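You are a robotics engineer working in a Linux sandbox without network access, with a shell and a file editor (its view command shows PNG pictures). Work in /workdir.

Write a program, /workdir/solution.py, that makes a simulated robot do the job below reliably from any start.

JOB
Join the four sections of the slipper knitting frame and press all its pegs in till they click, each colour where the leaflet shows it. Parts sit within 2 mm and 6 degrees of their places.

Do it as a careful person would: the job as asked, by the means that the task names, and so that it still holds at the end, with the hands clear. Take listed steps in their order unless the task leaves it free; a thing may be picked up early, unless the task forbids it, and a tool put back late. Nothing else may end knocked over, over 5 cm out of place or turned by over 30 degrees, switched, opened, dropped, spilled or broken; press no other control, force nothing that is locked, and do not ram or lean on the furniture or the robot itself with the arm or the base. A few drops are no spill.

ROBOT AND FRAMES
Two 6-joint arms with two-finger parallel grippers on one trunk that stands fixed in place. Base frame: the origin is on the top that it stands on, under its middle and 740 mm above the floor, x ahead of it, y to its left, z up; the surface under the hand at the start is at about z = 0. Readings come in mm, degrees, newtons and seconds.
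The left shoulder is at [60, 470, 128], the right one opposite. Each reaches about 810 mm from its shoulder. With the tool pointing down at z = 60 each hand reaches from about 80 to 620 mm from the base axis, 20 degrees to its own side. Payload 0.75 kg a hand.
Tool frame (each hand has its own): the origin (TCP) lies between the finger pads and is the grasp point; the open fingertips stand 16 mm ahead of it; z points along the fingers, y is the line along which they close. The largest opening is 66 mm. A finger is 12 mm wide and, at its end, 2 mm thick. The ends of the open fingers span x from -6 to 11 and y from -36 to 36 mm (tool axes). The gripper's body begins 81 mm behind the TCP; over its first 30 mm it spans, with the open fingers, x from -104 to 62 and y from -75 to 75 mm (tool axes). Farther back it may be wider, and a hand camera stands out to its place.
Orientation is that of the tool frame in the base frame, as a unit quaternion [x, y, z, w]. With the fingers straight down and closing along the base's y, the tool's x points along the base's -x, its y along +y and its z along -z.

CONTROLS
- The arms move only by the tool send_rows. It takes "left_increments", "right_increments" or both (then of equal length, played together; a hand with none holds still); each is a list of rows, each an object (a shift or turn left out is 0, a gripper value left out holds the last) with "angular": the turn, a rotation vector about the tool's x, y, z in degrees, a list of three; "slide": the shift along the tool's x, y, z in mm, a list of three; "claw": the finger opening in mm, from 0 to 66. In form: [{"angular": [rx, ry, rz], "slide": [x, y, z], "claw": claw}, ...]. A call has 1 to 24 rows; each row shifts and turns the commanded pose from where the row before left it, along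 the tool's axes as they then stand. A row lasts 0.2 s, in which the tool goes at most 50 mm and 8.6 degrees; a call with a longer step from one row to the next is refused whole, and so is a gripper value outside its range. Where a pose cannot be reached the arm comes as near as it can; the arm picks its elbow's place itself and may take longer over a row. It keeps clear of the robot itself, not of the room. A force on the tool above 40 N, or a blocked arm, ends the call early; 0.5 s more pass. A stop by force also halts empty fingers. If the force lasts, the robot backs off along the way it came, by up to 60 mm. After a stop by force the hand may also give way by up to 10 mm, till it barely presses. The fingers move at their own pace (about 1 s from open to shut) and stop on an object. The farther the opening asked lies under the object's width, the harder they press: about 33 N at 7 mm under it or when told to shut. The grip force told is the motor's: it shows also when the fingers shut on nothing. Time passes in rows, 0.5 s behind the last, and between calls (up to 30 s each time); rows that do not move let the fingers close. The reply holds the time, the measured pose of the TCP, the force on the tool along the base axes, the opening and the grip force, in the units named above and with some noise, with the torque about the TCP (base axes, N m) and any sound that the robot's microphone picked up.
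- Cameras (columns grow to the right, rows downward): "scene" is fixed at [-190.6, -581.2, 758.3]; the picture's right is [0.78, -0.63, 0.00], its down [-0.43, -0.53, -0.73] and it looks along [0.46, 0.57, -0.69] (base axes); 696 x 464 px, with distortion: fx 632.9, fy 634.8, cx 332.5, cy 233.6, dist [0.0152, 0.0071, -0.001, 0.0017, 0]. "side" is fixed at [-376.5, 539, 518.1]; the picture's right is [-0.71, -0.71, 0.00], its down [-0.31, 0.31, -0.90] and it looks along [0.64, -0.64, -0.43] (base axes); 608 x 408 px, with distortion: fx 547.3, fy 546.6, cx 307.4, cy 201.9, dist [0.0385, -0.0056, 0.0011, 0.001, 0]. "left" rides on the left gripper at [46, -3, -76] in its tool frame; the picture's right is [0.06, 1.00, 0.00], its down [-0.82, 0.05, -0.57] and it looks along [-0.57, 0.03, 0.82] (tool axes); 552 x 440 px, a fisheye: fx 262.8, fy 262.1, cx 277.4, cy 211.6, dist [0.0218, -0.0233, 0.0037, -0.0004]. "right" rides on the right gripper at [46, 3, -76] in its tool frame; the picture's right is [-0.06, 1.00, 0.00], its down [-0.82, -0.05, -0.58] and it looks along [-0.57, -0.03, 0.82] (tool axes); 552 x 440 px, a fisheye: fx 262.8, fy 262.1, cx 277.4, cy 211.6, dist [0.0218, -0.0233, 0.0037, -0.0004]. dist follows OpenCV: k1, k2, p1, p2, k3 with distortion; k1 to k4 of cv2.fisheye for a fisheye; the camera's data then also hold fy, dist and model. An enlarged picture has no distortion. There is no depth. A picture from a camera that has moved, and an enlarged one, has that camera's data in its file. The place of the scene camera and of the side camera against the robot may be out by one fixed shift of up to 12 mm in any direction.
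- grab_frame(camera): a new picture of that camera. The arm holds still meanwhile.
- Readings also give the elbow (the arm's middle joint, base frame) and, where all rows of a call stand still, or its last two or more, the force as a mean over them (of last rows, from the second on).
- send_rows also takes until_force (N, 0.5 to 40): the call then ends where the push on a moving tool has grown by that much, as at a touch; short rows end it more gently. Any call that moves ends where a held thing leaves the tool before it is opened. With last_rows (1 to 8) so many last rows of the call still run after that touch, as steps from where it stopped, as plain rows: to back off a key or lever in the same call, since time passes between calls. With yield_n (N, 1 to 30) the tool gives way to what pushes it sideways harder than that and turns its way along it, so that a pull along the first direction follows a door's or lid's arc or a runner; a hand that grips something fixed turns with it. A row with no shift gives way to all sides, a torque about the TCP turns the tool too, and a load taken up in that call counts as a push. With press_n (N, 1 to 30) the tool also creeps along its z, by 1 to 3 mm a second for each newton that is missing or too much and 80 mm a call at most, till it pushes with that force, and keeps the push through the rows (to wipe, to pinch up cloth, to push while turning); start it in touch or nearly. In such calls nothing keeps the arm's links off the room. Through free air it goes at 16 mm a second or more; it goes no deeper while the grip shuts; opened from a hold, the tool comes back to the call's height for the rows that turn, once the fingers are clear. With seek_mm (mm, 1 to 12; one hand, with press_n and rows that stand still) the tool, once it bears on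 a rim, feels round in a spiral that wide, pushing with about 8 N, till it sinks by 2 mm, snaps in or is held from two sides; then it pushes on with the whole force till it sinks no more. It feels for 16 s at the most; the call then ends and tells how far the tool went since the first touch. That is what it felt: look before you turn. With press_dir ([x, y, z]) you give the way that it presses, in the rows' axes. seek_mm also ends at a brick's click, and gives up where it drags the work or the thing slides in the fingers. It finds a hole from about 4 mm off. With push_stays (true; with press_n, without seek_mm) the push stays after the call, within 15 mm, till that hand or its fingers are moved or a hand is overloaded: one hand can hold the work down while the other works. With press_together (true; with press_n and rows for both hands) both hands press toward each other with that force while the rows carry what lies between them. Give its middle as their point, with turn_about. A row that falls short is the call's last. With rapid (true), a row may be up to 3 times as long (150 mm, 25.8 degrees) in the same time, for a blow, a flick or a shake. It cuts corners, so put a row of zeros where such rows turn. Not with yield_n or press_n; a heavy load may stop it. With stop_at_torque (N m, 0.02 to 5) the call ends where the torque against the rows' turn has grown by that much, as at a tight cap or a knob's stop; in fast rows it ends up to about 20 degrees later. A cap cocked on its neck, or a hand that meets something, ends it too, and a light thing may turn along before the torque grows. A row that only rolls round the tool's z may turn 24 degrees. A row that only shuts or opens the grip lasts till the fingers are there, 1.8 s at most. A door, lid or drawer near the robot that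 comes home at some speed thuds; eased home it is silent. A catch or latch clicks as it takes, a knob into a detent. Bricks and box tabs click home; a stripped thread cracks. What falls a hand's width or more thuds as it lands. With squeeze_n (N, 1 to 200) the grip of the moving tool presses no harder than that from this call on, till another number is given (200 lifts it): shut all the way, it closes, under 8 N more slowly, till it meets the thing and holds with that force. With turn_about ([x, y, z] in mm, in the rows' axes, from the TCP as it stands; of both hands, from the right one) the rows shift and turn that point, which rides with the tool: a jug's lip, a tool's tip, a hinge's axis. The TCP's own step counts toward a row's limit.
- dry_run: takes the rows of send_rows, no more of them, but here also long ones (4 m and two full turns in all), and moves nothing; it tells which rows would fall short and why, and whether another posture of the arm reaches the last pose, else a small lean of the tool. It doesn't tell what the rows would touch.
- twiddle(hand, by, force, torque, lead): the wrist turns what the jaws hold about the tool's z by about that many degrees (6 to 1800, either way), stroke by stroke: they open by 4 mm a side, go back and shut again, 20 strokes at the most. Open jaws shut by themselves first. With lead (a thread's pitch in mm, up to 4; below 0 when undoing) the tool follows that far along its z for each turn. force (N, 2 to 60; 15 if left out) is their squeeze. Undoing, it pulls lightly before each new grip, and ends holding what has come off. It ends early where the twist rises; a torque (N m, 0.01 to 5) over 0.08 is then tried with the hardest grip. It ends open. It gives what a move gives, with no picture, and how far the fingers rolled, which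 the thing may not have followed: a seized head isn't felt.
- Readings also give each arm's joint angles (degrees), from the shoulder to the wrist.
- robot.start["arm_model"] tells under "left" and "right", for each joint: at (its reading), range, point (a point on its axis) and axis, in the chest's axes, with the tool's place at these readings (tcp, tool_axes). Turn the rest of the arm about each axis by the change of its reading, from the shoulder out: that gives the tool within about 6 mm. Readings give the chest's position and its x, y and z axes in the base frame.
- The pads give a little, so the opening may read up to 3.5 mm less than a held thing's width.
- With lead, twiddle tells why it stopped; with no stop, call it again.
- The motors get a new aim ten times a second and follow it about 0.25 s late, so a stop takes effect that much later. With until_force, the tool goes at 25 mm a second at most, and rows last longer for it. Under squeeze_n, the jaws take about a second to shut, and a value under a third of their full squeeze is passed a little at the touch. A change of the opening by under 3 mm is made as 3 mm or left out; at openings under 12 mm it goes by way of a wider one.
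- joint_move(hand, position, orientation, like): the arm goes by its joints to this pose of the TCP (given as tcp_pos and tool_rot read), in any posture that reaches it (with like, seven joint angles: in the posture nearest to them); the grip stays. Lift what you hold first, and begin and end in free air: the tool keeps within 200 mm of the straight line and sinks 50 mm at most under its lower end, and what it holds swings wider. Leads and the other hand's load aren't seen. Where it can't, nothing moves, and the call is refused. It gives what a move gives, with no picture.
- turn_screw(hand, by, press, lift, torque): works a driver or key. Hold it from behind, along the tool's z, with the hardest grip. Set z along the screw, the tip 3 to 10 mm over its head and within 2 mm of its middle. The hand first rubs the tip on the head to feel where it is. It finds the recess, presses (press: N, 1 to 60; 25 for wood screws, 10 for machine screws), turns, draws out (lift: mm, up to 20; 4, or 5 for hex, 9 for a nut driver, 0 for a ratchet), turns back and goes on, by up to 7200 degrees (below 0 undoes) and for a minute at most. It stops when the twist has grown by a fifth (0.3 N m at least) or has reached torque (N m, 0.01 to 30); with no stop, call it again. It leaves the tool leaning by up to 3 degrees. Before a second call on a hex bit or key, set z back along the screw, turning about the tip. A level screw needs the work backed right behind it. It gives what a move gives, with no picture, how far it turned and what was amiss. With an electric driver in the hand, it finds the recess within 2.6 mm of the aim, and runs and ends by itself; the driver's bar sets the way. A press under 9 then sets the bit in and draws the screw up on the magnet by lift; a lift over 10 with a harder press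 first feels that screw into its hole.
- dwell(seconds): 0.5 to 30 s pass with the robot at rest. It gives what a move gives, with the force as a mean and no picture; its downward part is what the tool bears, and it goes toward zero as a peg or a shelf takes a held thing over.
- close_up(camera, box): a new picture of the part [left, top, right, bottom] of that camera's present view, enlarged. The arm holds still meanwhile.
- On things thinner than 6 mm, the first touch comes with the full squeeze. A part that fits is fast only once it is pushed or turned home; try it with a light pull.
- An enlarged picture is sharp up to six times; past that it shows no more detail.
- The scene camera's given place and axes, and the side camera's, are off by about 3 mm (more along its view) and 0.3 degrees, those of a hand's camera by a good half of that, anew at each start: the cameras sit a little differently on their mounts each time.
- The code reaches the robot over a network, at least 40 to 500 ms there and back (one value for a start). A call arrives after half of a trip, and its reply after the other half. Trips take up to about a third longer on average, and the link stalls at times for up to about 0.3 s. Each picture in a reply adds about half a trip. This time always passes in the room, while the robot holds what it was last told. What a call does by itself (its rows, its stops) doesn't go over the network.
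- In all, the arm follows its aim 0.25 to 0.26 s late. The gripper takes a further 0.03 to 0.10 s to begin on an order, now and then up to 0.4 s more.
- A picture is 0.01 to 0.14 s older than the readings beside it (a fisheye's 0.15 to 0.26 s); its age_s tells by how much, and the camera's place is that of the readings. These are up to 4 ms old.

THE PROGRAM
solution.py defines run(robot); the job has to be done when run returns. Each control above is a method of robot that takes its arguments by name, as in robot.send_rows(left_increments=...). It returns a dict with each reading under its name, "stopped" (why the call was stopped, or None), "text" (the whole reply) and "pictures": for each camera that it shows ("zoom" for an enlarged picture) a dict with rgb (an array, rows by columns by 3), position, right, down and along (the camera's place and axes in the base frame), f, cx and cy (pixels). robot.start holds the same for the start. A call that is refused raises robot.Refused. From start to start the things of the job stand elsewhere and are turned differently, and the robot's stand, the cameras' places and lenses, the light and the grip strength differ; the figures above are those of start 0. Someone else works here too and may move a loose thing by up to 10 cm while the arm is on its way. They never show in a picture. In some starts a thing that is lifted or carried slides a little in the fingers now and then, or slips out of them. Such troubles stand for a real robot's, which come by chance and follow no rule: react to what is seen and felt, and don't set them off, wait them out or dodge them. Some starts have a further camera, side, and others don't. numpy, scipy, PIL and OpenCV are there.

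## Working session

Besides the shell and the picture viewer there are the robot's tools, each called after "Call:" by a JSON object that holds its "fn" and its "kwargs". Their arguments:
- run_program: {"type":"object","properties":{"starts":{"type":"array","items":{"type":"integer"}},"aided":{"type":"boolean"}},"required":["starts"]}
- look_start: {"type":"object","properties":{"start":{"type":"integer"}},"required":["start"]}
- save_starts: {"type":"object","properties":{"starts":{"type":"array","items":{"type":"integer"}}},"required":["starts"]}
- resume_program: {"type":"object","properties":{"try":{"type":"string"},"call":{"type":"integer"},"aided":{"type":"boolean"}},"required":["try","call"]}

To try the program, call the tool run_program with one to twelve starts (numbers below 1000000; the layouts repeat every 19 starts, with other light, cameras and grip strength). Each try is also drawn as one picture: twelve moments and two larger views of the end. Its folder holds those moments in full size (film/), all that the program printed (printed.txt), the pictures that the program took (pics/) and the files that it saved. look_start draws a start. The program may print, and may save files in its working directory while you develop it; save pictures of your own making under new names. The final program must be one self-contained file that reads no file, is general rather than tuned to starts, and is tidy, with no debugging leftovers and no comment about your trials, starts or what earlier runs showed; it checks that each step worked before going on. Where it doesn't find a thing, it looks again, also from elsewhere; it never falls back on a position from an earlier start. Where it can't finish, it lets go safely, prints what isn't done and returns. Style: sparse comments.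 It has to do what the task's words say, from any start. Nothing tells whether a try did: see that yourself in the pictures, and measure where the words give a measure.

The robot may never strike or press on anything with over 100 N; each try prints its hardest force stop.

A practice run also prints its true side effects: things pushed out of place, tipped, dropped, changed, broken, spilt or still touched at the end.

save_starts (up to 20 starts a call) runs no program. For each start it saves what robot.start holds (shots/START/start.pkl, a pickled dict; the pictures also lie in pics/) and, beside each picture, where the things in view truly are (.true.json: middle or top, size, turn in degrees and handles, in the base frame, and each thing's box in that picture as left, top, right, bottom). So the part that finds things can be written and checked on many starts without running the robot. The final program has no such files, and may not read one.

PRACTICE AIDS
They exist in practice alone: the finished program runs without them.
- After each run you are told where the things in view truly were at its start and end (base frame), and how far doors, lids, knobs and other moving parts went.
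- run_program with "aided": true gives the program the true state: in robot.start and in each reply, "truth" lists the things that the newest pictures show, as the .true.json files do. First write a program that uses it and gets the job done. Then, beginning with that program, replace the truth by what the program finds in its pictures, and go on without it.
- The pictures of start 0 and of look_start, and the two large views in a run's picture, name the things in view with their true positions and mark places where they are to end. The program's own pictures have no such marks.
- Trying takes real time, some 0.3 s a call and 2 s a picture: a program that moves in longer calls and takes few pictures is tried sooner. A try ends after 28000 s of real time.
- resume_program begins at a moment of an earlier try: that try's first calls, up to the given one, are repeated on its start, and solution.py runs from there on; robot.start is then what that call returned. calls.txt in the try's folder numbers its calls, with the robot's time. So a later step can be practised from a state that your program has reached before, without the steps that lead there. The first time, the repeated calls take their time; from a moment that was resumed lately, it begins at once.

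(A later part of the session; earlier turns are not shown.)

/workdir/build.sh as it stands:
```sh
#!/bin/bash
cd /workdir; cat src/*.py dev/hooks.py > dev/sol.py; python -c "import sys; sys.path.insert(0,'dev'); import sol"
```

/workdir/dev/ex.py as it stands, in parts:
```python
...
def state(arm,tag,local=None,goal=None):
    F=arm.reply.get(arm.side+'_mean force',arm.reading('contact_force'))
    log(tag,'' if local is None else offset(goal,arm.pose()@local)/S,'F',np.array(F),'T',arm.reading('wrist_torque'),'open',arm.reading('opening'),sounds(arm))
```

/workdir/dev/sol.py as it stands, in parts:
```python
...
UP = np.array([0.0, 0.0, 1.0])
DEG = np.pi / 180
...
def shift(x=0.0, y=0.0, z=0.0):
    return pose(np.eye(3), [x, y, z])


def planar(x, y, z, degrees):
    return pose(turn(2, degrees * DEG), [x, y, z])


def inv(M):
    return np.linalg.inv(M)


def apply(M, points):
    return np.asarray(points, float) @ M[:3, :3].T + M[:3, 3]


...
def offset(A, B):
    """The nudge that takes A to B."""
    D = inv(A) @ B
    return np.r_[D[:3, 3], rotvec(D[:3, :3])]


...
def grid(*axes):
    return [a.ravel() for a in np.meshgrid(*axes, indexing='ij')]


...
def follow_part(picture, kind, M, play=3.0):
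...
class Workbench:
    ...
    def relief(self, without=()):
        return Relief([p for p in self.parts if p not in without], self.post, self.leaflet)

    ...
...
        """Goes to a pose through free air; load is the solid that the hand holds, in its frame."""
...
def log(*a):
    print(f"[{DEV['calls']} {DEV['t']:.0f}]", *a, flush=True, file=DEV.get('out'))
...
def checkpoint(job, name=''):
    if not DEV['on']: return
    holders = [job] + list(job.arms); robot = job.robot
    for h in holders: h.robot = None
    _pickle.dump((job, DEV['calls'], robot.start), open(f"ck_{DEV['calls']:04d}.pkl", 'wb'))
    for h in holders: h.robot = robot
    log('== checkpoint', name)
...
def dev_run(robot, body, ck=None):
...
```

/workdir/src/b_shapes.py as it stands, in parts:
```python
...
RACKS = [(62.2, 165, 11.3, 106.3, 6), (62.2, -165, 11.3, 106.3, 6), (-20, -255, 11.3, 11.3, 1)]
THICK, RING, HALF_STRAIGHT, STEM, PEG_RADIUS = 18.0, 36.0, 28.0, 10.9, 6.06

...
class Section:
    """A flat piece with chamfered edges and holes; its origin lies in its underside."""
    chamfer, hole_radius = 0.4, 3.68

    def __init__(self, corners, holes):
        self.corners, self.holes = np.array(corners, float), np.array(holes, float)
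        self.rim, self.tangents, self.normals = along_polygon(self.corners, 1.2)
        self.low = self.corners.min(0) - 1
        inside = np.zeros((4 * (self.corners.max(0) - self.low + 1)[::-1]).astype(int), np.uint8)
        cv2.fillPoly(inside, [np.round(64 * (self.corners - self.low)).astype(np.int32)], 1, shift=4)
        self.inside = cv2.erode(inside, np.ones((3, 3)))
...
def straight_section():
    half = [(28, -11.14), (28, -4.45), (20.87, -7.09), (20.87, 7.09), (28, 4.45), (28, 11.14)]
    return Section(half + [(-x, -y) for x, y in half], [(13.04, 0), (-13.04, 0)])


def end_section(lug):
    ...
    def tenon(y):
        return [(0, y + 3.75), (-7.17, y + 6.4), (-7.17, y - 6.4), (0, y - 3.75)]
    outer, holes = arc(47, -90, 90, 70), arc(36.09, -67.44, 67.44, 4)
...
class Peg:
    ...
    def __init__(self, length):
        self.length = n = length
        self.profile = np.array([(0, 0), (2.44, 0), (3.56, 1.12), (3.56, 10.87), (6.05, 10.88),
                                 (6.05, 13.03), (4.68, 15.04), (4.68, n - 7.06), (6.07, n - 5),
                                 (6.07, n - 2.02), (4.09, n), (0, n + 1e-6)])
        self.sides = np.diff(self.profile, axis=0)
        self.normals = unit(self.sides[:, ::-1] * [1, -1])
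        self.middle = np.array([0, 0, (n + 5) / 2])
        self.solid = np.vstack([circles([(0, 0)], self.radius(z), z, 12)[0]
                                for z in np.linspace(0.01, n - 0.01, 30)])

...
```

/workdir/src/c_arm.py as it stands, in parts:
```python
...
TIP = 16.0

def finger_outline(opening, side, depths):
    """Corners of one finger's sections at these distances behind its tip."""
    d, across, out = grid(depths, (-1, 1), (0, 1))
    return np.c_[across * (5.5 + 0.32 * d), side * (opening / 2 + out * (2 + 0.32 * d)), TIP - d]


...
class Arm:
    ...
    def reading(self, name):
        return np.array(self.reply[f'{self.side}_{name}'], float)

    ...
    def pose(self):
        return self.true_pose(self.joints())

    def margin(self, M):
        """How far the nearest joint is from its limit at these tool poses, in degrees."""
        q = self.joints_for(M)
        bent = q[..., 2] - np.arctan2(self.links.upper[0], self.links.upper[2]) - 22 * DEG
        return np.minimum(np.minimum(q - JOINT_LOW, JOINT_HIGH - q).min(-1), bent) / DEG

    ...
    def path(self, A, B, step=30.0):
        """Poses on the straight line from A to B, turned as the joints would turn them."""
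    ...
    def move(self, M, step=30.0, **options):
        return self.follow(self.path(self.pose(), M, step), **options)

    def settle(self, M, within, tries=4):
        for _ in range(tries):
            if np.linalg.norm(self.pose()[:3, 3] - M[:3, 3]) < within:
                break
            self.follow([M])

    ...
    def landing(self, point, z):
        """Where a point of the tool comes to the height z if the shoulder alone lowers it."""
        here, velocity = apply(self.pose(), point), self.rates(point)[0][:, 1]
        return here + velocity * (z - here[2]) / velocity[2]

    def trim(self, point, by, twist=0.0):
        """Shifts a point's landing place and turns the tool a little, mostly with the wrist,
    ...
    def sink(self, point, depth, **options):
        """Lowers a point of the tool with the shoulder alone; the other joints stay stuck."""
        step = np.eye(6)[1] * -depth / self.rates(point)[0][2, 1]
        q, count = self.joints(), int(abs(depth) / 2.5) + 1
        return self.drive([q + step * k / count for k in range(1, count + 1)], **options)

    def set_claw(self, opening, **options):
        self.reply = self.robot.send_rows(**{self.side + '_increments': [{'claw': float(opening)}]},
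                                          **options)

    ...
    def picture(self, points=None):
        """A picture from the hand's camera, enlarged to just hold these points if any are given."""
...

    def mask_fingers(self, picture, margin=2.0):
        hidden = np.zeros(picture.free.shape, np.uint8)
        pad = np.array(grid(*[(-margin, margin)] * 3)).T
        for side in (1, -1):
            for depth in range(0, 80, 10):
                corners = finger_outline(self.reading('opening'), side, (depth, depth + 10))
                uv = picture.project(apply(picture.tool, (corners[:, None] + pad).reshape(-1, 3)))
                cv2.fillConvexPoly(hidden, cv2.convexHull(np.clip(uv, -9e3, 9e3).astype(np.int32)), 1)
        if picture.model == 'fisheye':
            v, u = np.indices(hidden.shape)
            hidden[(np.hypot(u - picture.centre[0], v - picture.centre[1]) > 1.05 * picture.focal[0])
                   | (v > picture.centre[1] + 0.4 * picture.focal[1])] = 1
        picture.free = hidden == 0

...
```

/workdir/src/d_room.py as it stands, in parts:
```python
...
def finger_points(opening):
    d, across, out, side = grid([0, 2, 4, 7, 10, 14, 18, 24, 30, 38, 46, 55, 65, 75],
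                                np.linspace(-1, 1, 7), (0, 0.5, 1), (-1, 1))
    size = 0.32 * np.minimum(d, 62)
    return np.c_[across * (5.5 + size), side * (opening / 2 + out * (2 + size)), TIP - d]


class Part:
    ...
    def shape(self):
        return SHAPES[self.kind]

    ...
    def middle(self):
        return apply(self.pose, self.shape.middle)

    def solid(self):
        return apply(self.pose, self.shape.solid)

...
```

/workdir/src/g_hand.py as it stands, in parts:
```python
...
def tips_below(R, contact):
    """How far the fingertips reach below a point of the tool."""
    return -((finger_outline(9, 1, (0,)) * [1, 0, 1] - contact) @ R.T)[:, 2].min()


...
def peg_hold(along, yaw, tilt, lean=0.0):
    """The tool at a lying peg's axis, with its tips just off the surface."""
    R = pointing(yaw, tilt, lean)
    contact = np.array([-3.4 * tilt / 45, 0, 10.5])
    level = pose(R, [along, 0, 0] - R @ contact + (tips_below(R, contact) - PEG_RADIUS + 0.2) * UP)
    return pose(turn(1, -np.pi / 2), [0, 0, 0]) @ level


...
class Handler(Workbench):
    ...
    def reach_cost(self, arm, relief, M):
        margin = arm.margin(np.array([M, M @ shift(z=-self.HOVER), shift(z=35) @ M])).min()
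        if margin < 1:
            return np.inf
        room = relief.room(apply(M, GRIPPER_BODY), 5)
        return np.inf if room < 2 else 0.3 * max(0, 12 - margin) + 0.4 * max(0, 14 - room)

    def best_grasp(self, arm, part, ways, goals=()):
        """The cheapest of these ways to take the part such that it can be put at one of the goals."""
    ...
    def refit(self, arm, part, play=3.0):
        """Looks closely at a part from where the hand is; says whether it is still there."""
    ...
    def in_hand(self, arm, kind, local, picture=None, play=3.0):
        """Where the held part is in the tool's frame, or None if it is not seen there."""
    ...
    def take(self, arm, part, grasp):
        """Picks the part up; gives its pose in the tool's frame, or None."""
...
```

```bash
cd /workdir && cat src/e_see.py src/f_job.py src/g_hand.py
```

```text
# ---------------------------------------------------------------- finding parts

BARE = Relief([], np.array([-1e4, 0]), 1e4)
PEG_SPREAD = (1.5, 5, 5, 0.2, 0.08, 0.01)
SECTION_SPREAD = (5, 5, 2, 0.08, 0.08, 0.2)


def flat_pose(shape, xy, degrees):
    """The shape lying level with its middle over xy, at z = 0."""
    R = turn(2, degrees * DEG) @ (turn(1, np.pi / 2) if isinstance(shape, Peg) else np.eye(3))
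    return pose(R, np.r_[xy, 0] - R @ shape.middle)


def resting_poses(shape, xy, degrees):
    """The ways in which the shape can lie there: level, or tipped over an edge."""
    M = flat_pose(shape, xy, degrees)
    to_world = planar(*xy, 0, degrees)
    points = apply(inv(to_world) @ M, shape.solid)
    support = BARE.under(apply(to_world, points))
    needed = support - points[:, 2]
    if np.ptp(support) == 0:
        return [shift(z=needed.max()) @ M]
    roll = 0 if isinstance(shape, Peg) else 0.4
    found = []
    for dx, dy in [(0, 0), (6, 0), (-6, 0), (0, 6), (0, -6)]:
        z, a, b = linprog([1, dx, dy], -np.c_[np.ones(len(points)), points[:, :2]], -needed,
                          bounds=[(None, None), (-0.4, 0.4), (-roll, roll)]).x
        if all(abs(a - a0) + abs(b - b0) > 0.05 for a0, b0, _ in found):
            found.append((a, b, to_world @ pose(rotation([b, -a, 0]), z * UP) @ inv(to_world) @ M))
    return [M for _, _, M in found]


def colour_masks(rgb):
    r, g, b = np.moveaxis(rgb.astype(np.float32) + 3, -1, 0)
    return {'teal': (g > 1.2 * r + 4) & (g > 0.87 * b),
            'purple': (r > 1.1 * g + 2) & (b > 1.2 * g + 2),
            'orange': (r > 1.75 * b) & (g < 0.76 * r),
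            'yellow': (r > 1.6 * b) & (g > 0.76 * r) & (g < 1.15 * r),
            'white': (np.minimum(np.minimum(r, g), b) > 0.68 * np.maximum(np.maximum(r, g), b))}


def colour_of(kind):
    return {'lugged': 'teal', 'plain': 'teal', 'straight': 'purple'}.get(kind, kind)


def colour_share(picture, kind, M):
    """How much of the part's visible surface at M has the right colour."""
    shape = SHAPES[kind]
    if isinstance(shape, Peg):
        x, y, z = grid((-2, 0, 2), (-2, 0, 2), np.arange(STEM + 1, shape.length - 2, 2))
        points = np.c_[x, y, z]
    else:
        points = at_height(shape.rim - 2 * shape.normals, THICK)
    uv = picture.project(apply(M, points))
    uv = uv[picture.shows(uv)]
    if len(uv) < 5:
        return 0.0
    return colour_masks(picture.sample(picture.smooth, uv[None]))[colour_of(kind)].mean()


class TopView:
    """A picture laid flat on the plane at one height, with x along its columns."""

    def __init__(self, picture, centre, half, z, step):
        self.picture, self.z, self.step = picture, z, step
        self.low = np.array(centre[:2]) - half
        y, x = np.meshgrid(*[np.arange(0, 2 * half, step)] * 2, indexing='ij')
        self.uv = picture.project(np.stack([x + self.low[0], y + self.low[1], 0 * x + z], -1))
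        self.seen = picture.shows(self.uv)

    def match(self, layers, templates, count, least, apart):
        """The best separate places of the turned templates, as (score, xy, degrees)."""
        angles = list(templates)
        scores = np.array([sum(cv2.filter2D(layer, -1, kernel, borderType=cv2.BORDER_CONSTANT)
                               for layer, kernel in zip(layers, templates[a])) for a in angles])
        best, found = scores.max(0), []
        while len(found) < count and best.max() > least:
            v, u = np.unravel_index(best.argmax(), best.shape)
            found.append((best[v, u], self.low + self.step * np.array([u, v]),
                          angles[scores[:, v, u].argmax()]))
            cv2.circle(best, (int(u), int(v)), int(apart / self.step), 0, -1)
        return found

    def on_ray(self, xy, z):
        """Where the line of sight through a point of this plane passes another height."""
        eye = self.picture.camera[:3, 3]
        return eye[:2] + (xy - eye[:2]) * (eye[2] - z) / (eye[2] - self.z)


@lru_cache(None)
def edge_templates(kind, step):
    shape, templates = SHAPES[kind], {}
    size = int(30 / step)
    for degrees in range(0, 360, 6):
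        M = flat_pose(shape, (0, 0), degrees)
        points, tangents, weights = shape.contour(apply(inv(M), 300 * UP))
        cells = np.round(apply(M, points)[:, :2] / step).astype(int) + size
        tangents = tangents @ M[:3, :3].T
        doubled = -(tangents[:, 0] + 1j * tangents[:, 1]) ** 2 * weights * (np.abs(tangents[:, 2]) < 0.6)
        kernel = np.zeros((2 * size + 1,) * 2, complex)
        np.add.at(kernel, (cells[:, 1], cells[:, 0]), doubled / np.abs(doubled).sum())
        templates[degrees] = kernel.real.astype(np.float32), kernel.imag.astype(np.float32)
    return templates


@lru_cache(None)
def area_templates(kind, step):
    shape, templates = SHAPES[kind], {}
    y, x = np.meshgrid(*[np.arange(-int(62 / step), int(62 / step) + 1) * step] * 2, indexing='ij')
    for degrees in range(0, 180 if kind == 'straight' else 360, 5):
        M = inv(flat_pose(shape, (0, 0), degrees))
        inside = shape.covers(apply(M, np.stack([x, y, 0 * x], -1))[..., :2]).astype(np.float32)
        around = cv2.dilate(inside, np.ones((2 * int(5 / step) + 1,) * 2)) - inside
        templates[degrees] = [(inside - 0.6 * around) / inside.sum()]
    return templates


def peg_candidates(picture, centre, half):
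    view = TopView(picture, centre, half, MAT_TOP + PEG_RADIUS - 1, 0.6)
    image = picture.sample(picture.channels, view.uv)
    slope = cv2.Sobel(image, -1, 1, 0, scale=1 / 8) + 1j * cv2.Sobel(image, -1, 0, 1, scale=1 / 8)
    doubled = (slope ** 2).sum(2) / (4 * image[..., 0] + 16)
    nearby = cv2.GaussianBlur(np.abs(doubled), (0, 0), 2.0)
    doubled *= view.seen / (nearby + np.abs(doubled) + 6 * np.median(np.abs(doubled)[view.seen]))
    layers = [cv2.GaussianBlur(part.astype(np.float32), (0, 0), 0.7) for part in (doubled.real, doubled.imag)]
    found = [('white', *hit) for hit in view.match(layers, edge_templates('white', 0.6), 14, 0.17, 8)]
    yellow = (colour_masks(picture.sample(picture.smooth, view.uv))['yellow'] & view.seen).astype(np.uint8)
    yellow = cv2.dilate(cv2.erode(yellow, np.ones((6, 6))), np.ones((40, 40)))
    if yellow.any():
        found += [('yellow', *hit) for hit in
                  view.match([layer * yellow for layer in layers], edge_templates('yellow', 0.6), 3, 0.15, 5)]
    for kind, score, xy, degrees in found:
        xy = view.on_ray(xy, floor_height(xy) + PEG_RADIUS)
        poses = [M for flip in (0, 180) for M in resting_poses(
            SHAPES[kind], xy + (flip > 0) * -5 * np.array([np.cos(degrees * DEG), np.sin(degrees * DEG)]),
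            degrees + flip)]
        if kind == 'white' and colour_share(picture, 'orange', poses[0]) > 0.4:
            kind = 'orange'
        if colour_share(picture, kind, poses[0]) > 0.4:
            yield kind, poses


def section_candidates(picture, centre, half):
    view = TopView(picture, centre, half + 20, MAT_TOP + THICK / 2, 1.5)
    masks = colour_masks(picture.sample(picture.smooth, view.uv))
    for kind in ('lugged', 'plain', 'straight'):
        layer = (masks[colour_of(kind)] & view.seen).astype(np.float32)
        if layer.sum() > 200:
            for score, xy, degrees in view.match([layer], area_templates(kind, 1.5), 3, 0.45, 14):
                xy = view.on_ray(xy, floor_height(xy) + THICK / 2)
                yield kind, [M for a in (0, -7, 7) for M in resting_poses(SHAPES[kind], xy, degrees + a)]


def fit_part(picture, kind, guesses, play=3.0):
    """The part near the best of these poses; play is how far they may be off, in mm."""
    shape = SHAPES[kind]
    spread = PEG_SPREAD if isinstance(shape, Peg) else SECTION_SPREAD
    distance = np.linalg.norm(apply(guesses[0], shape.middle) - picture.camera[:3, 3])
    reaches = np.round(np.geomspace(max(play * picture.focal[0] / distance, 4), 2, 7))
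    best = None
    for guess in guesses:
        M, share, _ = picture.fit(shape, guess, spread, reaches)
        if best is None or share > best.share:
            best = Part(kind, M, share)
        if share > 0.93:
            break
    return best


def follow_part(picture, kind, M, play=3.0):
    """Refits a part that should still be at about M."""
    part = fit_part(picture, kind, [M], play)
    if part.share < 0.8:
        moves = [shift(x, y) @ M for x, y in arc(play, 0, 300, 6)]
        part = max(part, fit_part(picture, kind, moves, play), key=lambda p: p.share)
    part.share *= colour_share(picture, kind, part.pose) > 0.5
    mark(picture, kind, part.pose, part.share)
    return part


def seen_share(picture, part):
    return picture.shows(picture.project(part.solid())).mean()


def clash(a, b):
    """Whether two parts take up the same room."""
    if np.linalg.norm(a.middle - b.middle) > 80:
        return False
    if a.is_peg and not b.is_peg:
        a, b = b, a
    if b.is_peg:
        core = np.linspace(3, b.shape.length - 3, 12)[:, None] * UP
    else:
        core = at_height(b.shape.rim - 2.5 * b.shape.normals, THICK / 2)
    x, y, z = apply(inv(a.pose) @ b.pose, core).T
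    if a.is_peg:
        return (np.hypot(x, y) < a.shape.radius(z) + 1.5).mean() > 0.2
    return (a.shape.covers(np.c_[x, y]) & (z > 0) & (z < THICK)).mean() > 0.25


def detect(picture, centre, half):
    """The loose parts that the picture shows whole, within half of the centre."""
    found = []
    for kind, guesses in [*section_candidates(picture, centre, half), *peg_candidates(picture, centre, half)]:
        if seen_share(picture, Part(kind, guesses[0])) < 0.7:
            continue
        part = fit_part(picture, kind, guesses, 2.0 if isinstance(SHAPES[kind], Peg) else 4.0)
        if (part.share > 0.68 and colour_share(picture, kind, part.pose) > 0.6
                and seen_share(picture, part) > 0.75 and part.gap() > -5):
            found.append(part)
    kept = []
    for part in sorted(found, key=lambda p: -p.share - 0.04 * (p.kind == 'lugged')):
        if not any(clash(part, other) for other in kept):
            kept.append(part)
            mark(picture, part.kind, part.pose, part.share)
    return kept


# ---------------------------------------------------------------- looking about and travelling

LEAFLET = 165.0
TILE = 95.0


def square(point, half):
    return at_height(box(half, half), 0) + point


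class Workbench:
    """The two arms and what is known of the parts."""

    def __init__(self, robot):
        self.robot, self.parts = robot, []
        views = [Picture(robot.start['pictures'][name]) for name in ('scene', 'side')
                 if name in robot.start['pictures']]
        base = inv(max((locate_mat(view) for view in views), key=lambda found: found[1])[0])
        self.post = base[:2, 3]
        self.arms = [Arm(robot, side, base) for side in ('left', 'right')]
        self.leaflet = LEAFLET

    def relief(self, without=()):
        return Relief([p for p in self.parts if p not in without], self.post, self.leaflet)

    def other(self, arm):
        return self.arms[arm is self.arms[0]]

    def travel(self, arm, goal, load=None, claw=None, rest=1):
        """Goes to a pose through free air; load is the solid that the hand holds, in its frame."""
        relief, start = self.relief(), arm.pose()
        body = np.vstack([GRIPPER_BODY, finger_points(max(arm.reading('opening'), claw or 0))]
                         + ([] if load is None else [load]))

        def room(poses):
            poses = np.array(poses)
            points = body @ poses[:, :3, :3].transpose(0, 2, 1) + poses[:, None, :3, 3]
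            return np.minimum(relief.room(points, 12), 20 + 5 * arm.margin(poses))

        def route(lift, aside):
            height = max(start[2, 3], goal[2, 3]) + lift
            A, B = (shift(z=height - M[2, 3]) @ M if lift else M for M in (start, goal))
            across = arm.path(A, B)
            bow = aside * np.sin(np.pi * np.arange(1, len(across) + 1) / len(across))
            across = [shift(x=b) @ M for b, M in zip(bow, across)]
            return across, (arm.path(start, A) + across + arm.path(B, goal) if lift else across)

        needed = min(16, room([start, goal]).min() - 1)
        best = None
        for lift, aside in [(0, 0), (1, 0), (20, 0), (45, 0), (20, -50), (20, 50), (80, 0),
                            (80, -90), (80, 90), (140, 0), (140, -90), (140, 90)]:
            across, poses = route(lift, aside)
            free = room(across).min()
            if best is None or free > best[0]:
                best = free, poses
            if free >= needed:
                break
        else:
            log('   tight route', best[0], needed)
        return arm.follow(best[1], rest=rest, claw=claw)

    def park(self, arm):
        place = arm.shoulder * [1, 1, 0] + [210, 0, 230]
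        if np.linalg.norm(arm.pose()[:3, 3] - place) > 40:
            self.travel(arm, pose(pointing(0), place))

    def viewpoint(self, arm, point, distance, like=None):
        """A free tool pose that sees the point from above, or at about the yaw and tilt in like."""
        yaw, tilt, lean = grid(np.arange(-180, 180, 15), np.arange(-45, 46, 7.5), np.arange(-30, 31, 10))
        R = pointing(yaw, tilt, lean)
        sight = R @ SIGHT
        poses = pose(R, point - distance * sight - R @ arm.mount[:3, 3])
        margin = arm.margin(poses)
        cost = np.arccos(-sight[:, 2]) / DEG + 0.5 * np.maximum(0, 15 - margin)
        if like is None:
            cost += 0.04 * np.abs(arm.joints_for(poses) - arm.joints()).max(1) / DEG
        else:
            cost = 0.2 * cost + 0.5 * np.abs(wrap(yaw - like[0])) + np.abs(tilt - like[1])
        relief = self.relief()
        for k in np.argsort(cost):
            if margin[k] > 3 and relief.hand_room(poses[k], 66) > 20:
                return poses[k]
        return None

    def tiles(self, arm):
        spots = [np.array([x, y, MAT_TOP]) for y in np.arange(-375, 376, 150) for x in (-105, 20, 145)]
        mine = [s for s in spots if np.linalg.norm(s - arm.shoulder)
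                <= np.linalg.norm(s - self.other(arm).shoulder)]
        return sorted(mine, key=lambda s: (-np.linalg.norm(s[1] - arm.shoulder[1]),
                                           s[0] * (-1) ** round(s[1] / 150 - 0.5)))

    def survey(self, arm):
        """Calibrates the arm against the mat while it photographs its side of the table."""
        self.park(self.other(arm))
        side = np.sign(arm.shoulder[1])
        inward, wholes = -side * 45, []
        for y, yaw, tilt, distance in [(150, 0, 7, 320), (210, 50, 30, 300), (120, -60, 25, 280),
                                       (170, -90, -35, 260), (150, 90, -35, 260), (100, 90, 45, 240),
                                       (230, -130, 7, 220), (230, 130, 7, 220)]:
            M = self.viewpoint(arm, np.array([0, side * y, MAT_TOP]), distance,
                               (inward + side * yaw, tilt))
            if M is not None:
                self.travel(arm, M, claw=66, rest=2)
                wholes.append(arm.picture())
                arm.calibrate(wholes[-1:])
        pictures = []
        for spot in self.tiles(arm):
            M = self.viewpoint(arm, spot, 290)
            if M is not None:
                self.travel(arm, M, claw=66, rest=2)
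                wholes.append(arm.picture())
                arm.calibrate(wholes[-1:])
                pictures.append((arm.picture(square(spot, TILE)), spot))
        arm.calibrate(wholes, afresh=True)
        log('calibrated', arm.side, arm.errors / np.r_[1, 1, 1, [DEG] * 15, 1, 1, 1, [DEG] * 3], arm.misfit)
        for picture, spot in pictures:
            arm.place(picture)
            self.note(picture, spot, TILE + 15)

    def note(self, picture, centre, half):
        """Brings the list of loose parts up to date with a picture."""
        for new in detect(picture, centre, half):
            rivals = [old for old in self.parts if clash(new, old)]
            if all(new.share > old.share - 0.1 and not old.fitted for old in rivals):
                self.parts = [p for p in self.parts if p not in rivals] + [new]


# ---------------------------------------------------------------- picking up and putting down

class Grasp:
    """The tool's pose in a part's frame, the part's width there, and how far to open for it."""

    def __init__(self, local, width, opening, aside=0.0, cost=0.0):
        self.local, self.width, self.opening, self.aside, self.cost = local, width, opening, aside, cost

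    def tool(self, M):
        return M @ self.local @ shift(y=self.aside)


def tips_below(R, contact):
    """How far the fingertips reach below a point of the tool."""
    return -((finger_outline(9, 1, (0,)) * [1, 0, 1] - contact) @ R.T)[:, 2].min()


def upright_peg(M):
    """The same lying peg with its x axis pointing down as far as it can."""
    y = unit(np.cross(UP, M[:3, 2]))
    return pose(np.c_[np.cross(y, M[:3, 2]), y, M[:3, 2]], M[:3, 3])


def peg_hold(along, yaw, tilt, lean=0.0):
    """The tool at a lying peg's axis, with its tips just off the surface."""
    R = pointing(yaw, tilt, lean)
    contact = np.array([-3.4 * tilt / 45, 0, 10.5])
    level = pose(R, [along, 0, 0] - R @ contact + (tips_below(R, contact) - PEG_RADIUS + 0.2) * UP)
    return pose(turn(1, -np.pi / 2), [0, 0, 0]) @ level


def holds(part):
    """The ways to hold a part from above, as (tool pose in its frame, width, cost)."""
    tilts = [(0, 0), (-15, 2), (15, 2), (-30, 5), (30, 5)]
    if part.is_peg:
        n = part.shape.length
        places = [(26, 0), (21, 1), (31, 1)] if n > 40 else [(20.5, 0)]
        for yaw in (0, 180):
            for tilt, tilt_cost in tilts:
                for lean, lean_cost in [(0, 0), (-14, 3), (14, 3)]:
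                    for along, cost in places:
                        yield peg_hold(along, yaw, tilt, lean), 12.2, cost + tilt_cost + lean_cost
                yield peg_hold(n / 2, yaw + 90, tilt), n, 14 + tilt_cost
        return
    if part.kind == 'straight':
        places = [(x, 0, 0, 22.3, abs(x) / 8) for x in (0, -9, 9)]
    else:
        angles = (0, -25, 25, -45, 45) if part.kind == 'plain' else (-33, 33, -48, 48)
        places = [(RING * np.cos(a * DEG), RING * np.sin(a * DEG), a + 90, 23.5, abs(a) / 15) for a in angles]
        places += [(56, 0, 0, 18, 4)] if part.kind == 'lugged' else []
    for x, y, direction, width, cost in places:
        for yaw in (0, 180):
            for tilt, tilt_cost in tilts:
                R, contact = pointing(direction + yaw, tilt), np.array([0, 0, 9.0])
                height = tips_below(R, contact) + 3.5
                yield pose(R, [x, y, height] - R @ contact), width, cost + 2 * tilt_cost


class Handler(Workbench):
    HOVER = 45.0

    def crowding(self, relief, M, opening):
        """A cost for fingers that come down on or close to something."""
        points = apply(M, finger_points(opening))
        floor = BARE.under(points, 0).clip(0, MAT_TOP)
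        return sum(cost * np.clip((relief.under(points, margin) - np.maximum(points[:, 2], floor)).max() / 3, 0, 1)
                   + 0 for margin, cost in [(0, 25), (1, 8), (3, 4)]) + 8 * max(0, (floor - points[:, 2]).max() - 1.5)

    def reach_cost(self, arm, relief, M):
        margin = arm.margin(np.array([M, M @ shift(z=-self.HOVER), shift(z=35) @ M])).min()
        if margin < 1:
            return np.inf
        room = relief.room(apply(M, GRIPPER_BODY), 5)
        return np.inf if room < 2 else 0.3 * max(0, 12 - margin) + 0.4 * max(0, 14 - room)

    def best_grasp(self, arm, part, ways, goals=()):
        """The cheapest of these ways to take the part such that it can be put at one of the goals."""
        around = self.relief(without=[part])
        saved, around.leaflet = around.leaflet, max(around.leaflet, part.solid()[:, 0].max() + 8)
        best = None
        for local, width, cost in sorted(ways, key=lambda way: way[2]):
            if best is not None and cost >= best.cost:
                break
            cost += self.reach_cost(arm, around, part.pose @ local)
            goal = None
            if goals and cost < np.inf:
                extra, k = min((self.reach_cost(arm, around, M @ local) + c, k) for k, (M, c) in enumerate(goals))
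                cost, goal = cost + extra, goals[k][0]
            if cost == np.inf:
                continue
            for spare, aside, tight in [(14, 0, 0), (9, 0, 1.5), (9, -2, 4), (9, 2, 4), (5, 0, 5), (6, -2.5, 9), (6, 2.5, 9)]:
                grasp = Grasp(local, width, width + spare, aside)
                grasp.cost = cost + tight + self.crowding(around, grasp.tool(part.pose), grasp.opening)
                grasp.goal = goal
                if best is None or grasp.cost < best.cost:
                    best = grasp
        return best

    def refit(self, arm, part, play=3.0):
        """Looks closely at a part from where the hand is; says whether it is still there."""
        picture = arm.picture(part.middle + 1.5 * (part.solid() - part.middle))
        found = follow_part(picture, part.kind, part.pose, play)
        log('  refit', part.kind, round(found.share, 2), found.middle, found.middle - part.middle)
        if found.share < 0.6:
            return False
        part.pose = upright_peg(found.pose) if part.is_peg and found.pose[2, 2] < 0.8 else found.pose
        return True

    def in_hand(self, arm, kind, local, picture=None, play=3.0):
        """Where the held part is in the tool's frame, or None if it is not seen there."""
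        if picture is None:
            solid = apply(arm.pose() @ local, SHAPES[kind].solid)
            picture = arm.picture(solid.mean(0) + 1.3 * (solid - solid.mean(0)))
        found = follow_part(picture, kind, picture.tool @ local, play)
        log('  in hand', kind, round(found.share, 2), offset(local, inv(picture.tool) @ found.pose) / [1, 1, 1, DEG, DEG, DEG])
        return inv(picture.tool) @ found.pose if found.share > 0.55 else None

    def take(self, arm, part, grasp):
        """Picks the part up; gives its pose in the tool's frame, or None."""
        log('take', part.kind, part.middle, arm.side, 'cost', round(grasp.cost, 1), grasp.opening, grasp.aside)
        self.travel(arm, grasp.tool(part.pose) @ shift(z=-self.HOVER), claw=grasp.width + 20, rest=2)
        if not self.refit(arm, part):
            return None
        M = grasp.tool(part.pose)
        above = shift(z=13 if part.is_peg else 18) @ M
        arm.move(above, claw=grasp.opening)
        arm.settle(above, 1.0)
        arm.move(M, step=5)
        log('  at grasp', offset(M, arm.pose()) / [1, 1, 1, DEG, DEG, DEG], arm.reading('contact_force'))
        arm.settle(M, 1.0, 2)
        log('  at grasp', offset(M, arm.pose()) / [1, 1, 1, DEG, DEG, DEG], arm.reading('contact_force'))
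        arm.set_claw(0)
        local = inv(arm.pose()) @ part.pose
        local[1, 3] = inv(grasp.local)[1, 3]
        arm.move(shift(z=30) @ arm.pose(), step=10, rest=1)
        log('  opening', arm.reading('opening'), arm.reading('gripper_force'))
        return self.in_hand(arm, part.kind, local)

    def put(self, arm, part, local, goal, width):
        M = goal @ inv(local)
        self.parts.remove(part)
        self.travel(arm, shift(z=30) @ M, load=apply(local, part.shape.solid[::3]))
        self.parts.append(part)
        arm.move(shift(z=6) @ M, step=12)
        arm.settle(shift(z=6) @ M, 1.5, 2)
        arm.move(shift(z=-0.5) @ M, step=3)
        log('  down', offset(M, arm.pose()) / [1, 1, 1, DEG, DEG, DEG], arm.reading('contact_force'))
        part.pose = shift(z=goal[2, 3] - (arm.pose() @ local)[2, 3]) @ arm.pose() @ local
        arm.set_claw(width + 12)
        arm.move(shift(z=20) @ arm.pose(), step=10)
        arm.move(M @ shift(z=-self.HOVER), rest=2, claw=width + 20)
        return self.refit(arm, part)
```

```bash
cd /workdir && cat dev/hooks.py dev/ex.py dev/dv.py dev/vw.py solution.py
```

```text
import pickle as _pickle, os as _os
np.set_printoptions(precision=2, suppress=True, linewidth=200)
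DEV = {'calls': 0, 't': 0, 'kept': [], 'on': False, 'notes': []}
def log(*a):
    print(f"[{DEV['calls']} {DEV['t']:.0f}]", *a, flush=True, file=DEV.get('out'))
def keep(arm, picture):
    picture.call = DEV['calls']
    DEV['kept'].append(dict(call=DEV['calls'], side=arm.side, joints=picture.joints, tool=picture.tool, camera=picture.camera,
        opening=arm.reading('opening'), data={k: v for k, v in picture.data.items() if k != 'rgb'}, marks=[]))
    picture.marks = DEV['kept'][-1]['marks']
def mark(picture, kind, M, share=0):
    if hasattr(picture, 'marks'): picture.marks.append((kind, inv(picture.camera) @ M, share))
def checkpoint(job, name=''):
    if not DEV['on']: return
    holders = [job] + list(job.arms); robot = job.robot
    for h in holders: h.robot = None
    _pickle.dump((job, DEV['calls'], robot.start), open(f"ck_{DEV['calls']:04d}.pkl", 'wb'))
    for h in holders: h.robot = robot
    log('== checkpoint', name)
class Proxy:
    def __init__(s, robot, start=None):
        s._r = robot; s.start = start or robot.start; s.Refused = robot.Refused; s.calls = []
    def __getattr__(s, n):
        f = getattr(s._r, n)
        def g(**kw):
            r = f(**kw); DEV['calls'] += 1; DEV['t'] = r.get('t', DEV['t'])
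            s.calls.append((DEV['calls'], n, kw, {k: v for k, v in r.items() if k != 'pictures'})); return r
        return g
def dev_run(robot, body, ck=None):
    import traceback, time
    DEV['on'] = True; DEV['out'] = open('log.txt', 'w'); job = None; start = None; t0 = time.time()
    if ck:
        job, DEV['calls'], start = _pickle.load(open(ck, 'rb'))
    p = Proxy(robot, start)
    if job:
        for h in [job] + list(job.arms): h.robot = p
    try: body(p, job)
    except Exception: print(traceback.format_exc())
    finally:
        _pickle.dump(dict(kept=DEV['kept'], calls=p.calls, notes=DEV['notes']), open('dev.pkl', 'wb')); print('real', round(time.time() - t0), 'calls', DEV['calls'], 't', DEV['t'])
from sol import *
S=np.array([1,1,1,DEG,DEG,DEG])
def sounds(arm):
    t=arm.reply['text'];return [l for l in t.split('\n') if not l.startswith(('left_','right_','t:','chest','right j','left j'))]
def state(arm,tag,local=None,goal=None):
    F=arm.reply.get(arm.side+'_mean force',arm.reading('contact_force'))
    log(tag,'' if local is None else offset(goal,arm.pose()@local)/S,'F',np.array(F),'T',arm.reading('wrist_torque'),'open',arm.reading('opening'),sounds(arm))
import sys; sys.path.insert(0,'/workdir/dev')
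from sol import *
import pickle,glob,json,os
from mont import mont
def rundir(run,start=None):
    if isinstance(run,str): return run
    return sorted(glob.glob(f'/workdir/runs/{run:03d}_start{start if start is not None else "*"}*'))[0]
def devlog(d):
    D=pickle.load(open(d+'/dev.pkl','rb'))
    fs=sorted([f for f in glob.glob(d+'/pics/*.png') if not os.path.basename(f).startswith('000_')],key=lambda f:int(os.path.basename(f).split('_')[0]))
    for k,f in zip(D['kept'][::-1],fs[::-1]): k['file']=f
    return D
def getpic(d,k):
    f=k['file']
    p=Picture(dict(k['data'],rgb=cv2.imread(f)[:,:,::-1].copy()));p.camera=k['camera'];p.tool=k['tool'];p.joints=k['joints'];p.k=k
    return p
def draw(p,items,k=1.0,gamma=.7):
    im=cv2.resize((255*(p.rgb/255.)**gamma).astype(np.uint8),None,fx=k,fy=k,interpolation=cv2.INTER_CUBIC)
    for n,(shape,M) in enumerate(items):
        for u in p.outline(shape,M)[1]: cv2.circle(im,tuple(np.round(((u+.5)*k-.5)*8).astype(int)),6,[(255,0,0),(0,255,0),(0,128,255)][n%3],-1,cv2.LINE_AA,3)
    return im
def marked(p,k=1.0): return draw(p,[(SHAPES[kd],p.camera@M) for kd,M,s in p.k['marks']],k)
def lastck(d): return pickle.load(open(sorted(glob.glob(d+'/ck_*.pkl'))[-1],'rb'))
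from dv import *
# usage: vw.py rundir call [call...]  (a-b ranges)
d=sys.argv[1];D=devlog(d);sel=[]
for a in sys.argv[2:]:
    lo,hi=(a.split('-')*2)[:2];sel+=[k for k in D['kept'] if int(lo)<=k['call']<=int(hi)]
n=len(sel);cols=min(n,3 if n<=6 else 4 if n<=12 else 6);size={1:800,2:640,3:500,4:400,6:280}[cols]
mont([marked(getpic(d,k)) for k in sel],'a.png',cols,size,[f"{k['call']} "+' '.join(f'{m[2]:.2f}' for m in k['marks']) for k in sel])
import sys; sys.path.insert(0,'/workdir/dev')
from ex import *
def near(job,kind,xy): return min([p for p in job.parts if p.kind==kind],key=lambda p:np.linalg.norm(p.middle[:2]-xy))
def body(robot,job):
    arm=job.arms[1]
    for p in job.parts:
        if p.is_peg: p.pose=upright_peg(p.pose)
    peg=near(job,'orange',(-8,-104));goal=shift(z=MAT_TOP+PEG_RADIUS)@flat_pose(peg.shape,(22,-190),90)
    g=job.best_grasp(arm,peg,holds(peg),[(goal,0)]);local=job.take(arm,peg,g);job.put(arm,peg,local,goal,g.width)
    lug=near(job,'lugged',(0,0));goal=planar(-58,-110,MAT_TOP,90)
    g=job.best_grasp(arm,lug,holds(lug),[(goal,0)]);local=job.take(arm,lug,g);job.put(arm,lug,local,goal,g.width)
    st=near(job,'straight',(-88,-266));seat=planar(-28,36,0,0)
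    goals=[(lug.pose@seat@planar(0,0,0,a),0) for a in(0,180)]
    way=pose(pointing(180),[6,0,3.5+TIP])
    best=None
    for a in (0,180):
        st2=Part('straight',st.pose@planar(0,0,0,a));job.parts.remove(st);job.parts.append(st2);st=st2
        g=job.best_grasp(arm,st,[(way,22.3,0)],goals[:1])
        if g is not None: break
    local=job.take(arm,st,g);job.parts.remove(st)
    M=shift(z=THICK+12)@lug.pose@seat@inv(local)
    job.travel(arm,M,load=apply(local,st.shape.solid[::3]));arm.move(shift(z=-8)@M);arm.settle(shift(z=-8)@M,1.2)
    job.st,job.lug,job.local=st,lug,local
    checkpoint(job,'hover')
    socket=np.array([24.5,0,0])
    def measure():
        pic=arm.picture(np.vstack([st.__class__('straight',arm.pose()@job.local).solid(),apply(lug.pose,[[0,47,18],[30,30,18],[30,-20,18]])]))
        job.local=job.in_hand(arm,'straight',job.local,pic)
        f=follow_part(pic,'lugged',lug.pose);log('lug',round(f.share,2),offset(lug.pose,f.pose)/S);lug.pose=f.pose
    measure();goal=lug.pose@seat;pt=apply(job.local,socket);tg=apply(goal,socket)
    for k in range(8):
        e=tg-arm.landing(pt,tg[2]+THICK);tw=offset(arm.pose()@job.local,goal)[5];log('miss',e[:2],tw/DEG)
        if np.linalg.norm(e[:2])<.35 and abs(tw)<.7*DEG: break
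        arm.trim(pt,e,tw)
    state(arm,'aligned',job.local,goal)
    arm.sink(pt,apply(arm.pose(),pt)[2]-tg[2]-THICK+2.5);state(arm,'sunk',job.local,goal)
    measure();goal=lug.pose@seat;state(arm,'measured',job.local,goal)
    for k in range(10):
        arm.move(shift(z=-2.5)@arm.pose());state(arm,'down',job.local,goal)
    measure();goal=lug.pose@seat;state(arm,'measured',job.local,goal)
    checkpoint(job,'down')
def run(robot): dev_run(robot,body,'/workdir/runs/011_start0/ck_0096.pkl')
```

View /workdir/start0/pics/000_scene.png

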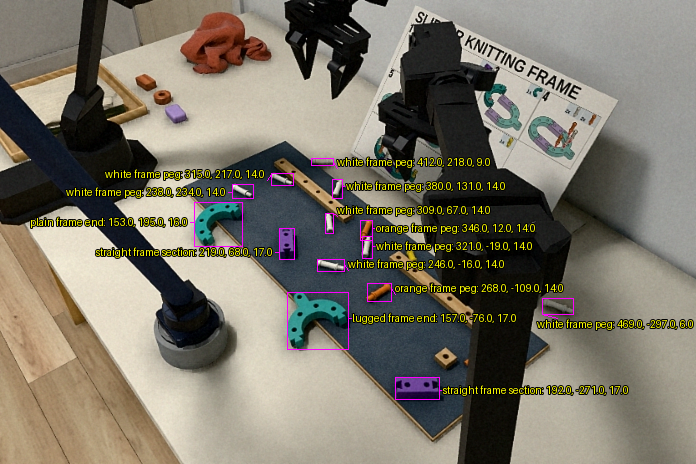

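```bash
cd /workdir && ls runs runs/013_start0 && d=runs/013_start0 && grep -v "  mat " $d/log.txt | cut -c1-260 | tail -60; ls shots/0 shots/0/pics
```

```text
runs:
002_start16
003_start16
004_start16
005_start16
006_start16
007_start16
008_start16
010_start0
010_start8
011_start0
012_start0
012_start8
013_start0

runs/013_start0:
calls.txt
ck_0151.pkl
ck_0171.pkl
dev.pkl
film
film.png
log.txt
pics
printed.txt
solution.py
[96 0] take orange [  -7.67 -103.8    11.61] right cost 6.2 26.2 0
[98 192]   refit orange 0.88 [  -8.99 -102.76   12.76] [-1.33  1.04  1.15]
[102 199]   at grasp [-2.72  0.8  -1.26 -0.15 -0.22 -0.08] [ 1.7  1.3 -0.2]
[104 202]   at grasp [-1.05  0.   -1.33 -0.27 -0.21 -0.07] [ 1.6 -0.5  3.8]
[106 205]   opening 10.6 32.9
[107 205]   in hand orange 0.89 [-0.74  0.33  0.3  -0.82  0.32 -0.  ]
[110 214]   down [-0.18 -0.3  -0.25  0.12  0.37  0.49] [ 1.   0.5 -1.9]
[114 219]   refit orange 0.91 [  21.4  -190.18   12.64] [-0.95 -0.21 -1.26]
[114 219] take lugged [-122.84  -76.69   16.15] right cost 2.2 37.5 0
[116 222]   refit lugged 0.96 [-123.64  -77.18   16.23] [-0.8  -0.48  0.08]
[120 229]   at grasp [-0.57 -0.87 -2.09  0.29  0.02 -0.13] [0.4 0.1 0.1]
[122 232]   at grasp [ 0.55  0.01  0.69 -0.2   0.07 -0.06] [ 0.6  1.9 -0.6]
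[124 235]   opening 22.1 32.9
[125 235]   in hand lugged 0.89 [-2.33 -4.22  0.27 -0.09  0.08  5.35]
[129 243]   down [-0.54 -0.54 -0.07  0.03  0.   -0.04] [-0.5 -0.2 -0.3]
[133 247]   refit lugged 0.95 [-59.29 -83.13  16.6 ] [-1.22 -0.6  -0.42]
[133 247] take straight [ -88.16 -266.55   14.66] right cost 2.4 36.3 0
[136 255]   refit straight 0.92 [ -87.01 -265.46   15.98] [1.15 1.09 1.31]
[142 265]   at grasp [-0.31  1.2  -1.04 -0.13  0.09 -0.05] [-0.7  0.8 -1.3]
[144 268]   at grasp [ 0.12 -0.52  0.44  0.07  0.04  0.45] [-0.8  0.4 -1.1]
[146 271]   opening 21.1 32.7
[147 271]   in hand straight 0.88 [-0.13 -0.7   0.64 -0.26  0.06  0.24]
[151 279] == checkpoint hover
[152 279]   in hand straight 0.89 [ 0.02  0.17 -0.03  0.39 -0.05 -0.1 ]
[152 279] lug 0.8 [ 1.13 -1.85  0.34 -0.68  0.05  0.16]
[152 279] miss [2.39 2.53] -0.010940871970908534
[153 281] miss [-0.74  0.14] 0.11919769224008803
[154 283] miss [-0.64  0.16] 0.12002832663065113
[155 284] miss [ 0.69 -1.95] -0.046999037715432894
[156 286] miss [-0.35  1.76] -0.032034006031653406
[157 287] miss [ 1.13 -0.1 ] -0.036569164144376845
[158 289] miss [ 0.05 -0.06] -0.04590014355765687
[158 289] aligned [ 1.23 -0.43 21.55  0.46 -0.57  0.05] F [0.2 0.  0. ] T [0.02 0.06 0.04] open 21.1 []
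[159 291] sunk [ 0.34 -0.19 17.07  0.59  0.15  0.07] F [-0.4 -2.8 -0.4] T [ 0.01 -0.02  0.01] open 21.1 []
[160 291]   in hand straight 0.89 [-0.01 -0.14  0.08 -0.49  0.15  0.  ]
[160 291] lug 0.78 [ 0.57  0.07  0.33  0.06 -0.02 -0.34]
[160 291] measured [-0.45 -0.56 16.79  0.03  0.32  0.41] F [-0.4 -2.8 -0.4] T [ 0.01 -0.02  0.01] open 21.1 []
[161 293] down [-0.52 -0.33 13.98  0.21  0.32  0.44] F [ 0.   0.9 -0.3] T [-0.03 -0.05  0.  ] open 21.1 []
[162 294] down [-0.38 -0.25 11.99  0.3   0.39  0.29] F [-0.2 -0.4 -0.6] T [ 0.03 -0.06 -0.03] open 21.1 []
[163 296] down [-0.87 -0.8   9.97  0.08  0.48  0.48] F [0.3 1.2 0.1] T [-0.08 -0.03  0.05] open 21.1 []
[164 297] down [-1.81  0.05  5.71  0.27  0.62  0.35] F [-0.5 -0.3 -0.5] T [-0.07 -0.01  0.02] open 21.1 []
[165 299] down [-1.14  0.04  3.31  0.2   0.37  0.29] F [ 0.3  0.8 -0.4] T [ 0.02 -0.02 -0.02] open 21.1 []
[166 300] down [-1.02 -0.04  0.86  0.06  0.36  0.32] F [-0.1 -1.7  0.1] T [-0.01 -0.01  0.02] open 21.1 []
[167 302] down [0.14 0.16 0.1  0.13 0.12 0.25] F [-0.3 -0.8  3.9] T [-0.26 -0.07 -0.03] open 21.1 []
[168 303] down [ 0.48  0.01  0.13 -0.03  0.12  0.26] F [-1.  -2.5  7. ] T [-0.03  0.15  0.08] open 21.1 []
[169 305] down [ 0.93  0.02  0.   -0.03 -0.04  0.42] F [-3.  -5.5  9.9] T [0.06 0.14 0.03] open 21.1 []
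[170 306] down [ 1.03  0.03  0.   -0.03 -0.04  0.42] F [-1.4 -3.5 12.2] T [-0.16  0.15  0.03] open 21.1 []
[171 306]   in hand straight 0.72 [ 0.09 -0.01  0.55 -0.06  1.13 -0.22]
[171 306] lug 0.8 [ 0.4   0.39  0.01  0.18  0.07 -0.48]
[171 306] measured [ 0.43 -0.6   0.4  -0.28  1.02  0.68] F [-1.4 -3.5 12.2] T [-0.16  0.15  0.03] open 21.1 []
[171 306] == checkpoint down
shots/0:
pics
start.pkl

shots/0/pics:
000_left.json
000_left.png
000_left.true.json
000_right.json
000_right.png
000_right.true.json
000_scene.json
000_scene.png
000_scene.true.json
000_side.json
000_side.png
000_side.true.json
```

```bash
cd /workdir && python - <<'E'
import re
def sub(f,a,b):
    s=open(f).read(); assert s.count(a)==1,(f,a,s.count(a)); open(f,'w').write(s.replace(a,b))
f='src/b_shapes.py'
sub(f,"18.0, 36.0, 28.0, 10.9, 6.06","18.0, 36.0, 28.0, 11.0, 6.0")
sub(f,"0.4, 3.68","0.4, 3.74")
sub(f,"[(28, -11.14), (28, -4.45), (20.87, -7.09), (20.87, 7.09), (28, 4.45), (28, 11.14)]","[(28, -11.1), (28, -4.5), (20.87, -7.15), (20.87, 7.15), (28, 4.5), (28, 11.1)]")
sub(f,"(-7.17, y + 6.4), (-7.17, y - 6.4)","(-7.0, y + 6.4), (-7.0, y - 6.4)")
sub(f,"""[(0, 0), (2.44, 0), (3.56, 1.12), (3.56, 10.87), (6.05, 10.88),
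                                 (6.05, 13.03), (4.68, 15.04), (4.68, n - 7.06), (6.07, n - 5),
                                 (6.07, n - 2.02), (4.09, n), (0, n + 1e-6)]""","""[(0, 0), (2.4, 0), (3.52, 1.17), (3.52, 11), (6, 11.01),
                                 (6, 13.1), (4.6, 15.15), (4.6, n - 7), (6, n - 5),
                                 (6, n - 2), (4, n), (0, n + 1e-6)]""")
f='src/c_arm.py'
sub(f,'''def finger_outline(opening, side, depths):
    """Corners of one finger's sections at these distances behind its tip."""
    d, across, out = grid(depths, (-1, 1), (0, 1))
    return np.c_[across * (5.5 + 0.32 * d), side * (opening / 2 + out * (2 + 0.32 * d)), TIP - d]
''','''def finger_outline(opening, sides, depths, across=(0, 1), out=(0, 1)):
    """Points of the fingers' sections at these distances behind their tips."""
    side, d, across, out = grid(sides, depths, across, out)
    taper = np.minimum(d, 62)
    low, high = -1.7 - 0.17 * taper, 8.6 + 0.28 * taper
    return np.c_[low + across * (high - low), side * (opening / 2 + out * (2 + 0.32 * taper)), TIP - d]
''')
sub(f,"finger_outline(self.reading('opening'), side, (depth, depth + 10))","finger_outline(self.reading('opening'), [side], (depth, depth + 10))")
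sub(f,"def mask_fingers(self, picture, margin=2.0)","def mask_fingers(self, picture, margin=1.5)")
f='src/d_room.py'
sub(f,'''    d, across, out, side = grid([0, 2, 4, 7, 10, 14, 18, 24, 30, 38, 46, 55, 65, 75],
                                np.linspace(-1, 1, 7), (0, 0.5, 1), (-1, 1))
    size = 0.32 * np.minimum(d, 62)
    return np.c_[across * (5.5 + size), side * (opening / 2 + out * (2 + size)), TIP - d]
''','''    return finger_outline(opening, (-1, 1), [0, 2, 4, 7, 10, 14, 18, 24, 30, 38, 46, 55, 65, 75],
                          np.linspace(0, 1, 7), (0, 0.5, 1))
''')
f='src/g_hand.py'
sub(f,"finger_outline(9, 1, (0,))","finger_outline(9, [1], [0])")
sub(f,'''    contact = np.array([-3.4 * tilt / 45, 0, 10.5])
    level = pose(R, [along, 0, 0] - R @ contact + (tips_below(R, contact) - PEG_RADIUS + 0.2) * UP)
''','''    contact, depth = np.array([3.8 - tilt / 10, 0, 11]), 5.0 - abs(tilt) / 40
    level = pose(R, [along, 0, 0] - R @ contact + (tips_below(R, contact) - depth) * UP)
''')
sub(f,"np.array([0, 0, 9.0])","np.array([3.8, 0, 9.0])")
sub(f,"[(26, 0), (21, 1), (31, 1)]","[(26.5, 0), (22, 1), (31, 1)]")
E
./build.sh
cat > solution.py <<'E'
import sys; sys.path.insert(0,'/workdir/dev')
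from ex import *
def near(job,kind,xy): return min([p for p in job.parts if p.kind==kind],key=lambda p:np.linalg.norm(p.middle[:2]-xy))
def body(robot,job):
    arm=job.arms[1];lug=job.lug;st=job.st
    st.pose=lug.pose@planar(-28,36,0,0);job.parts.append(st)
    arm.set_claw(34);arm.move(shift(z=25)@arm.pose(),step=10);arm.move(shift(z=30)@arm.pose(),claw=50)
    job.refit(arm,st);job.refit(arm,lug);log('seat',offset(lug.pose@planar(-28,36,0,0),st.pose)/S)
    peg=near(job,'orange',(21,-190));hole=lug.shape.holes[0]
    way=peg_hold(26.8,180,-45)
    seat=lug.pose@shift(*hole,THICK-STEM)
    goals=[(seat@shift(z=STEM)@planar(0,0,0,a),0) for a in range(0,360,15)]
    rel=job.relief([peg])
    log([round(job.reach_cost(arm,rel,M@way),1) for M,_ in goals]);log(job.reach_cost(arm,rel,peg.pose@way),arm.margin(peg.pose@way))
    g=job.best_grasp(arm,peg,[(way,12.2,0)],goals)
    local=job.take(arm,peg,g);job.parts.remove(peg)
    checkpoint(job,'peg held')
    M=shift(z=14)@g.goal@inv(local)
    job.travel(arm,M,load=apply(local,peg.shape.solid[::3]));arm.move(shift(z=-8)@M);arm.settle(shift(z=-8)@M,1.2)
    job.peg,job.local=peg,local
    def measure():
        pic=arm.picture(np.vstack([Part('orange',arm.pose()@job.local).solid(),lug.solid()]))
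        job.local=job.in_hand(arm,'orange',job.local,pic)
        f=follow_part(pic,'lugged',lug.pose);log('lug',round(f.share,2),offset(lug.pose,f.pose)/S);lug.pose=f.pose
    def where(tag):
        P=inv(lug.pose@shift(*hole,THICK-STEM))@arm.pose()@job.local
        state(arm,f'{tag} tip {P[:3,3]} axis {P[:2,2]/DEG}')
    measure();where('hover');pt=job.local[:3,3];tg=apply(lug.pose,np.r_[hole,THICK])
    for k in range(6):
        e=tg-arm.landing(pt,tg[2]);log('miss',e[:2])
        if np.linalg.norm(e[:2])<.6: break
        arm.trim(pt,e,0)
    where('aligned');checkpoint(job,'peg aligned')
    arm.sink(pt,apply(arm.pose(),pt)[2]-tg[2]+2.5);where('sunk');measure();where('measured')
    for k in range(12):
        arm.move(shift(z=-3)@arm.pose());where('down')
    measure();where('measured');print(arm.reply['text'])
def run(robot): dev_run(robot,body,'/workdir/runs/013_start0/ck_0171.pkl')
E
```

```text
(no output)
```

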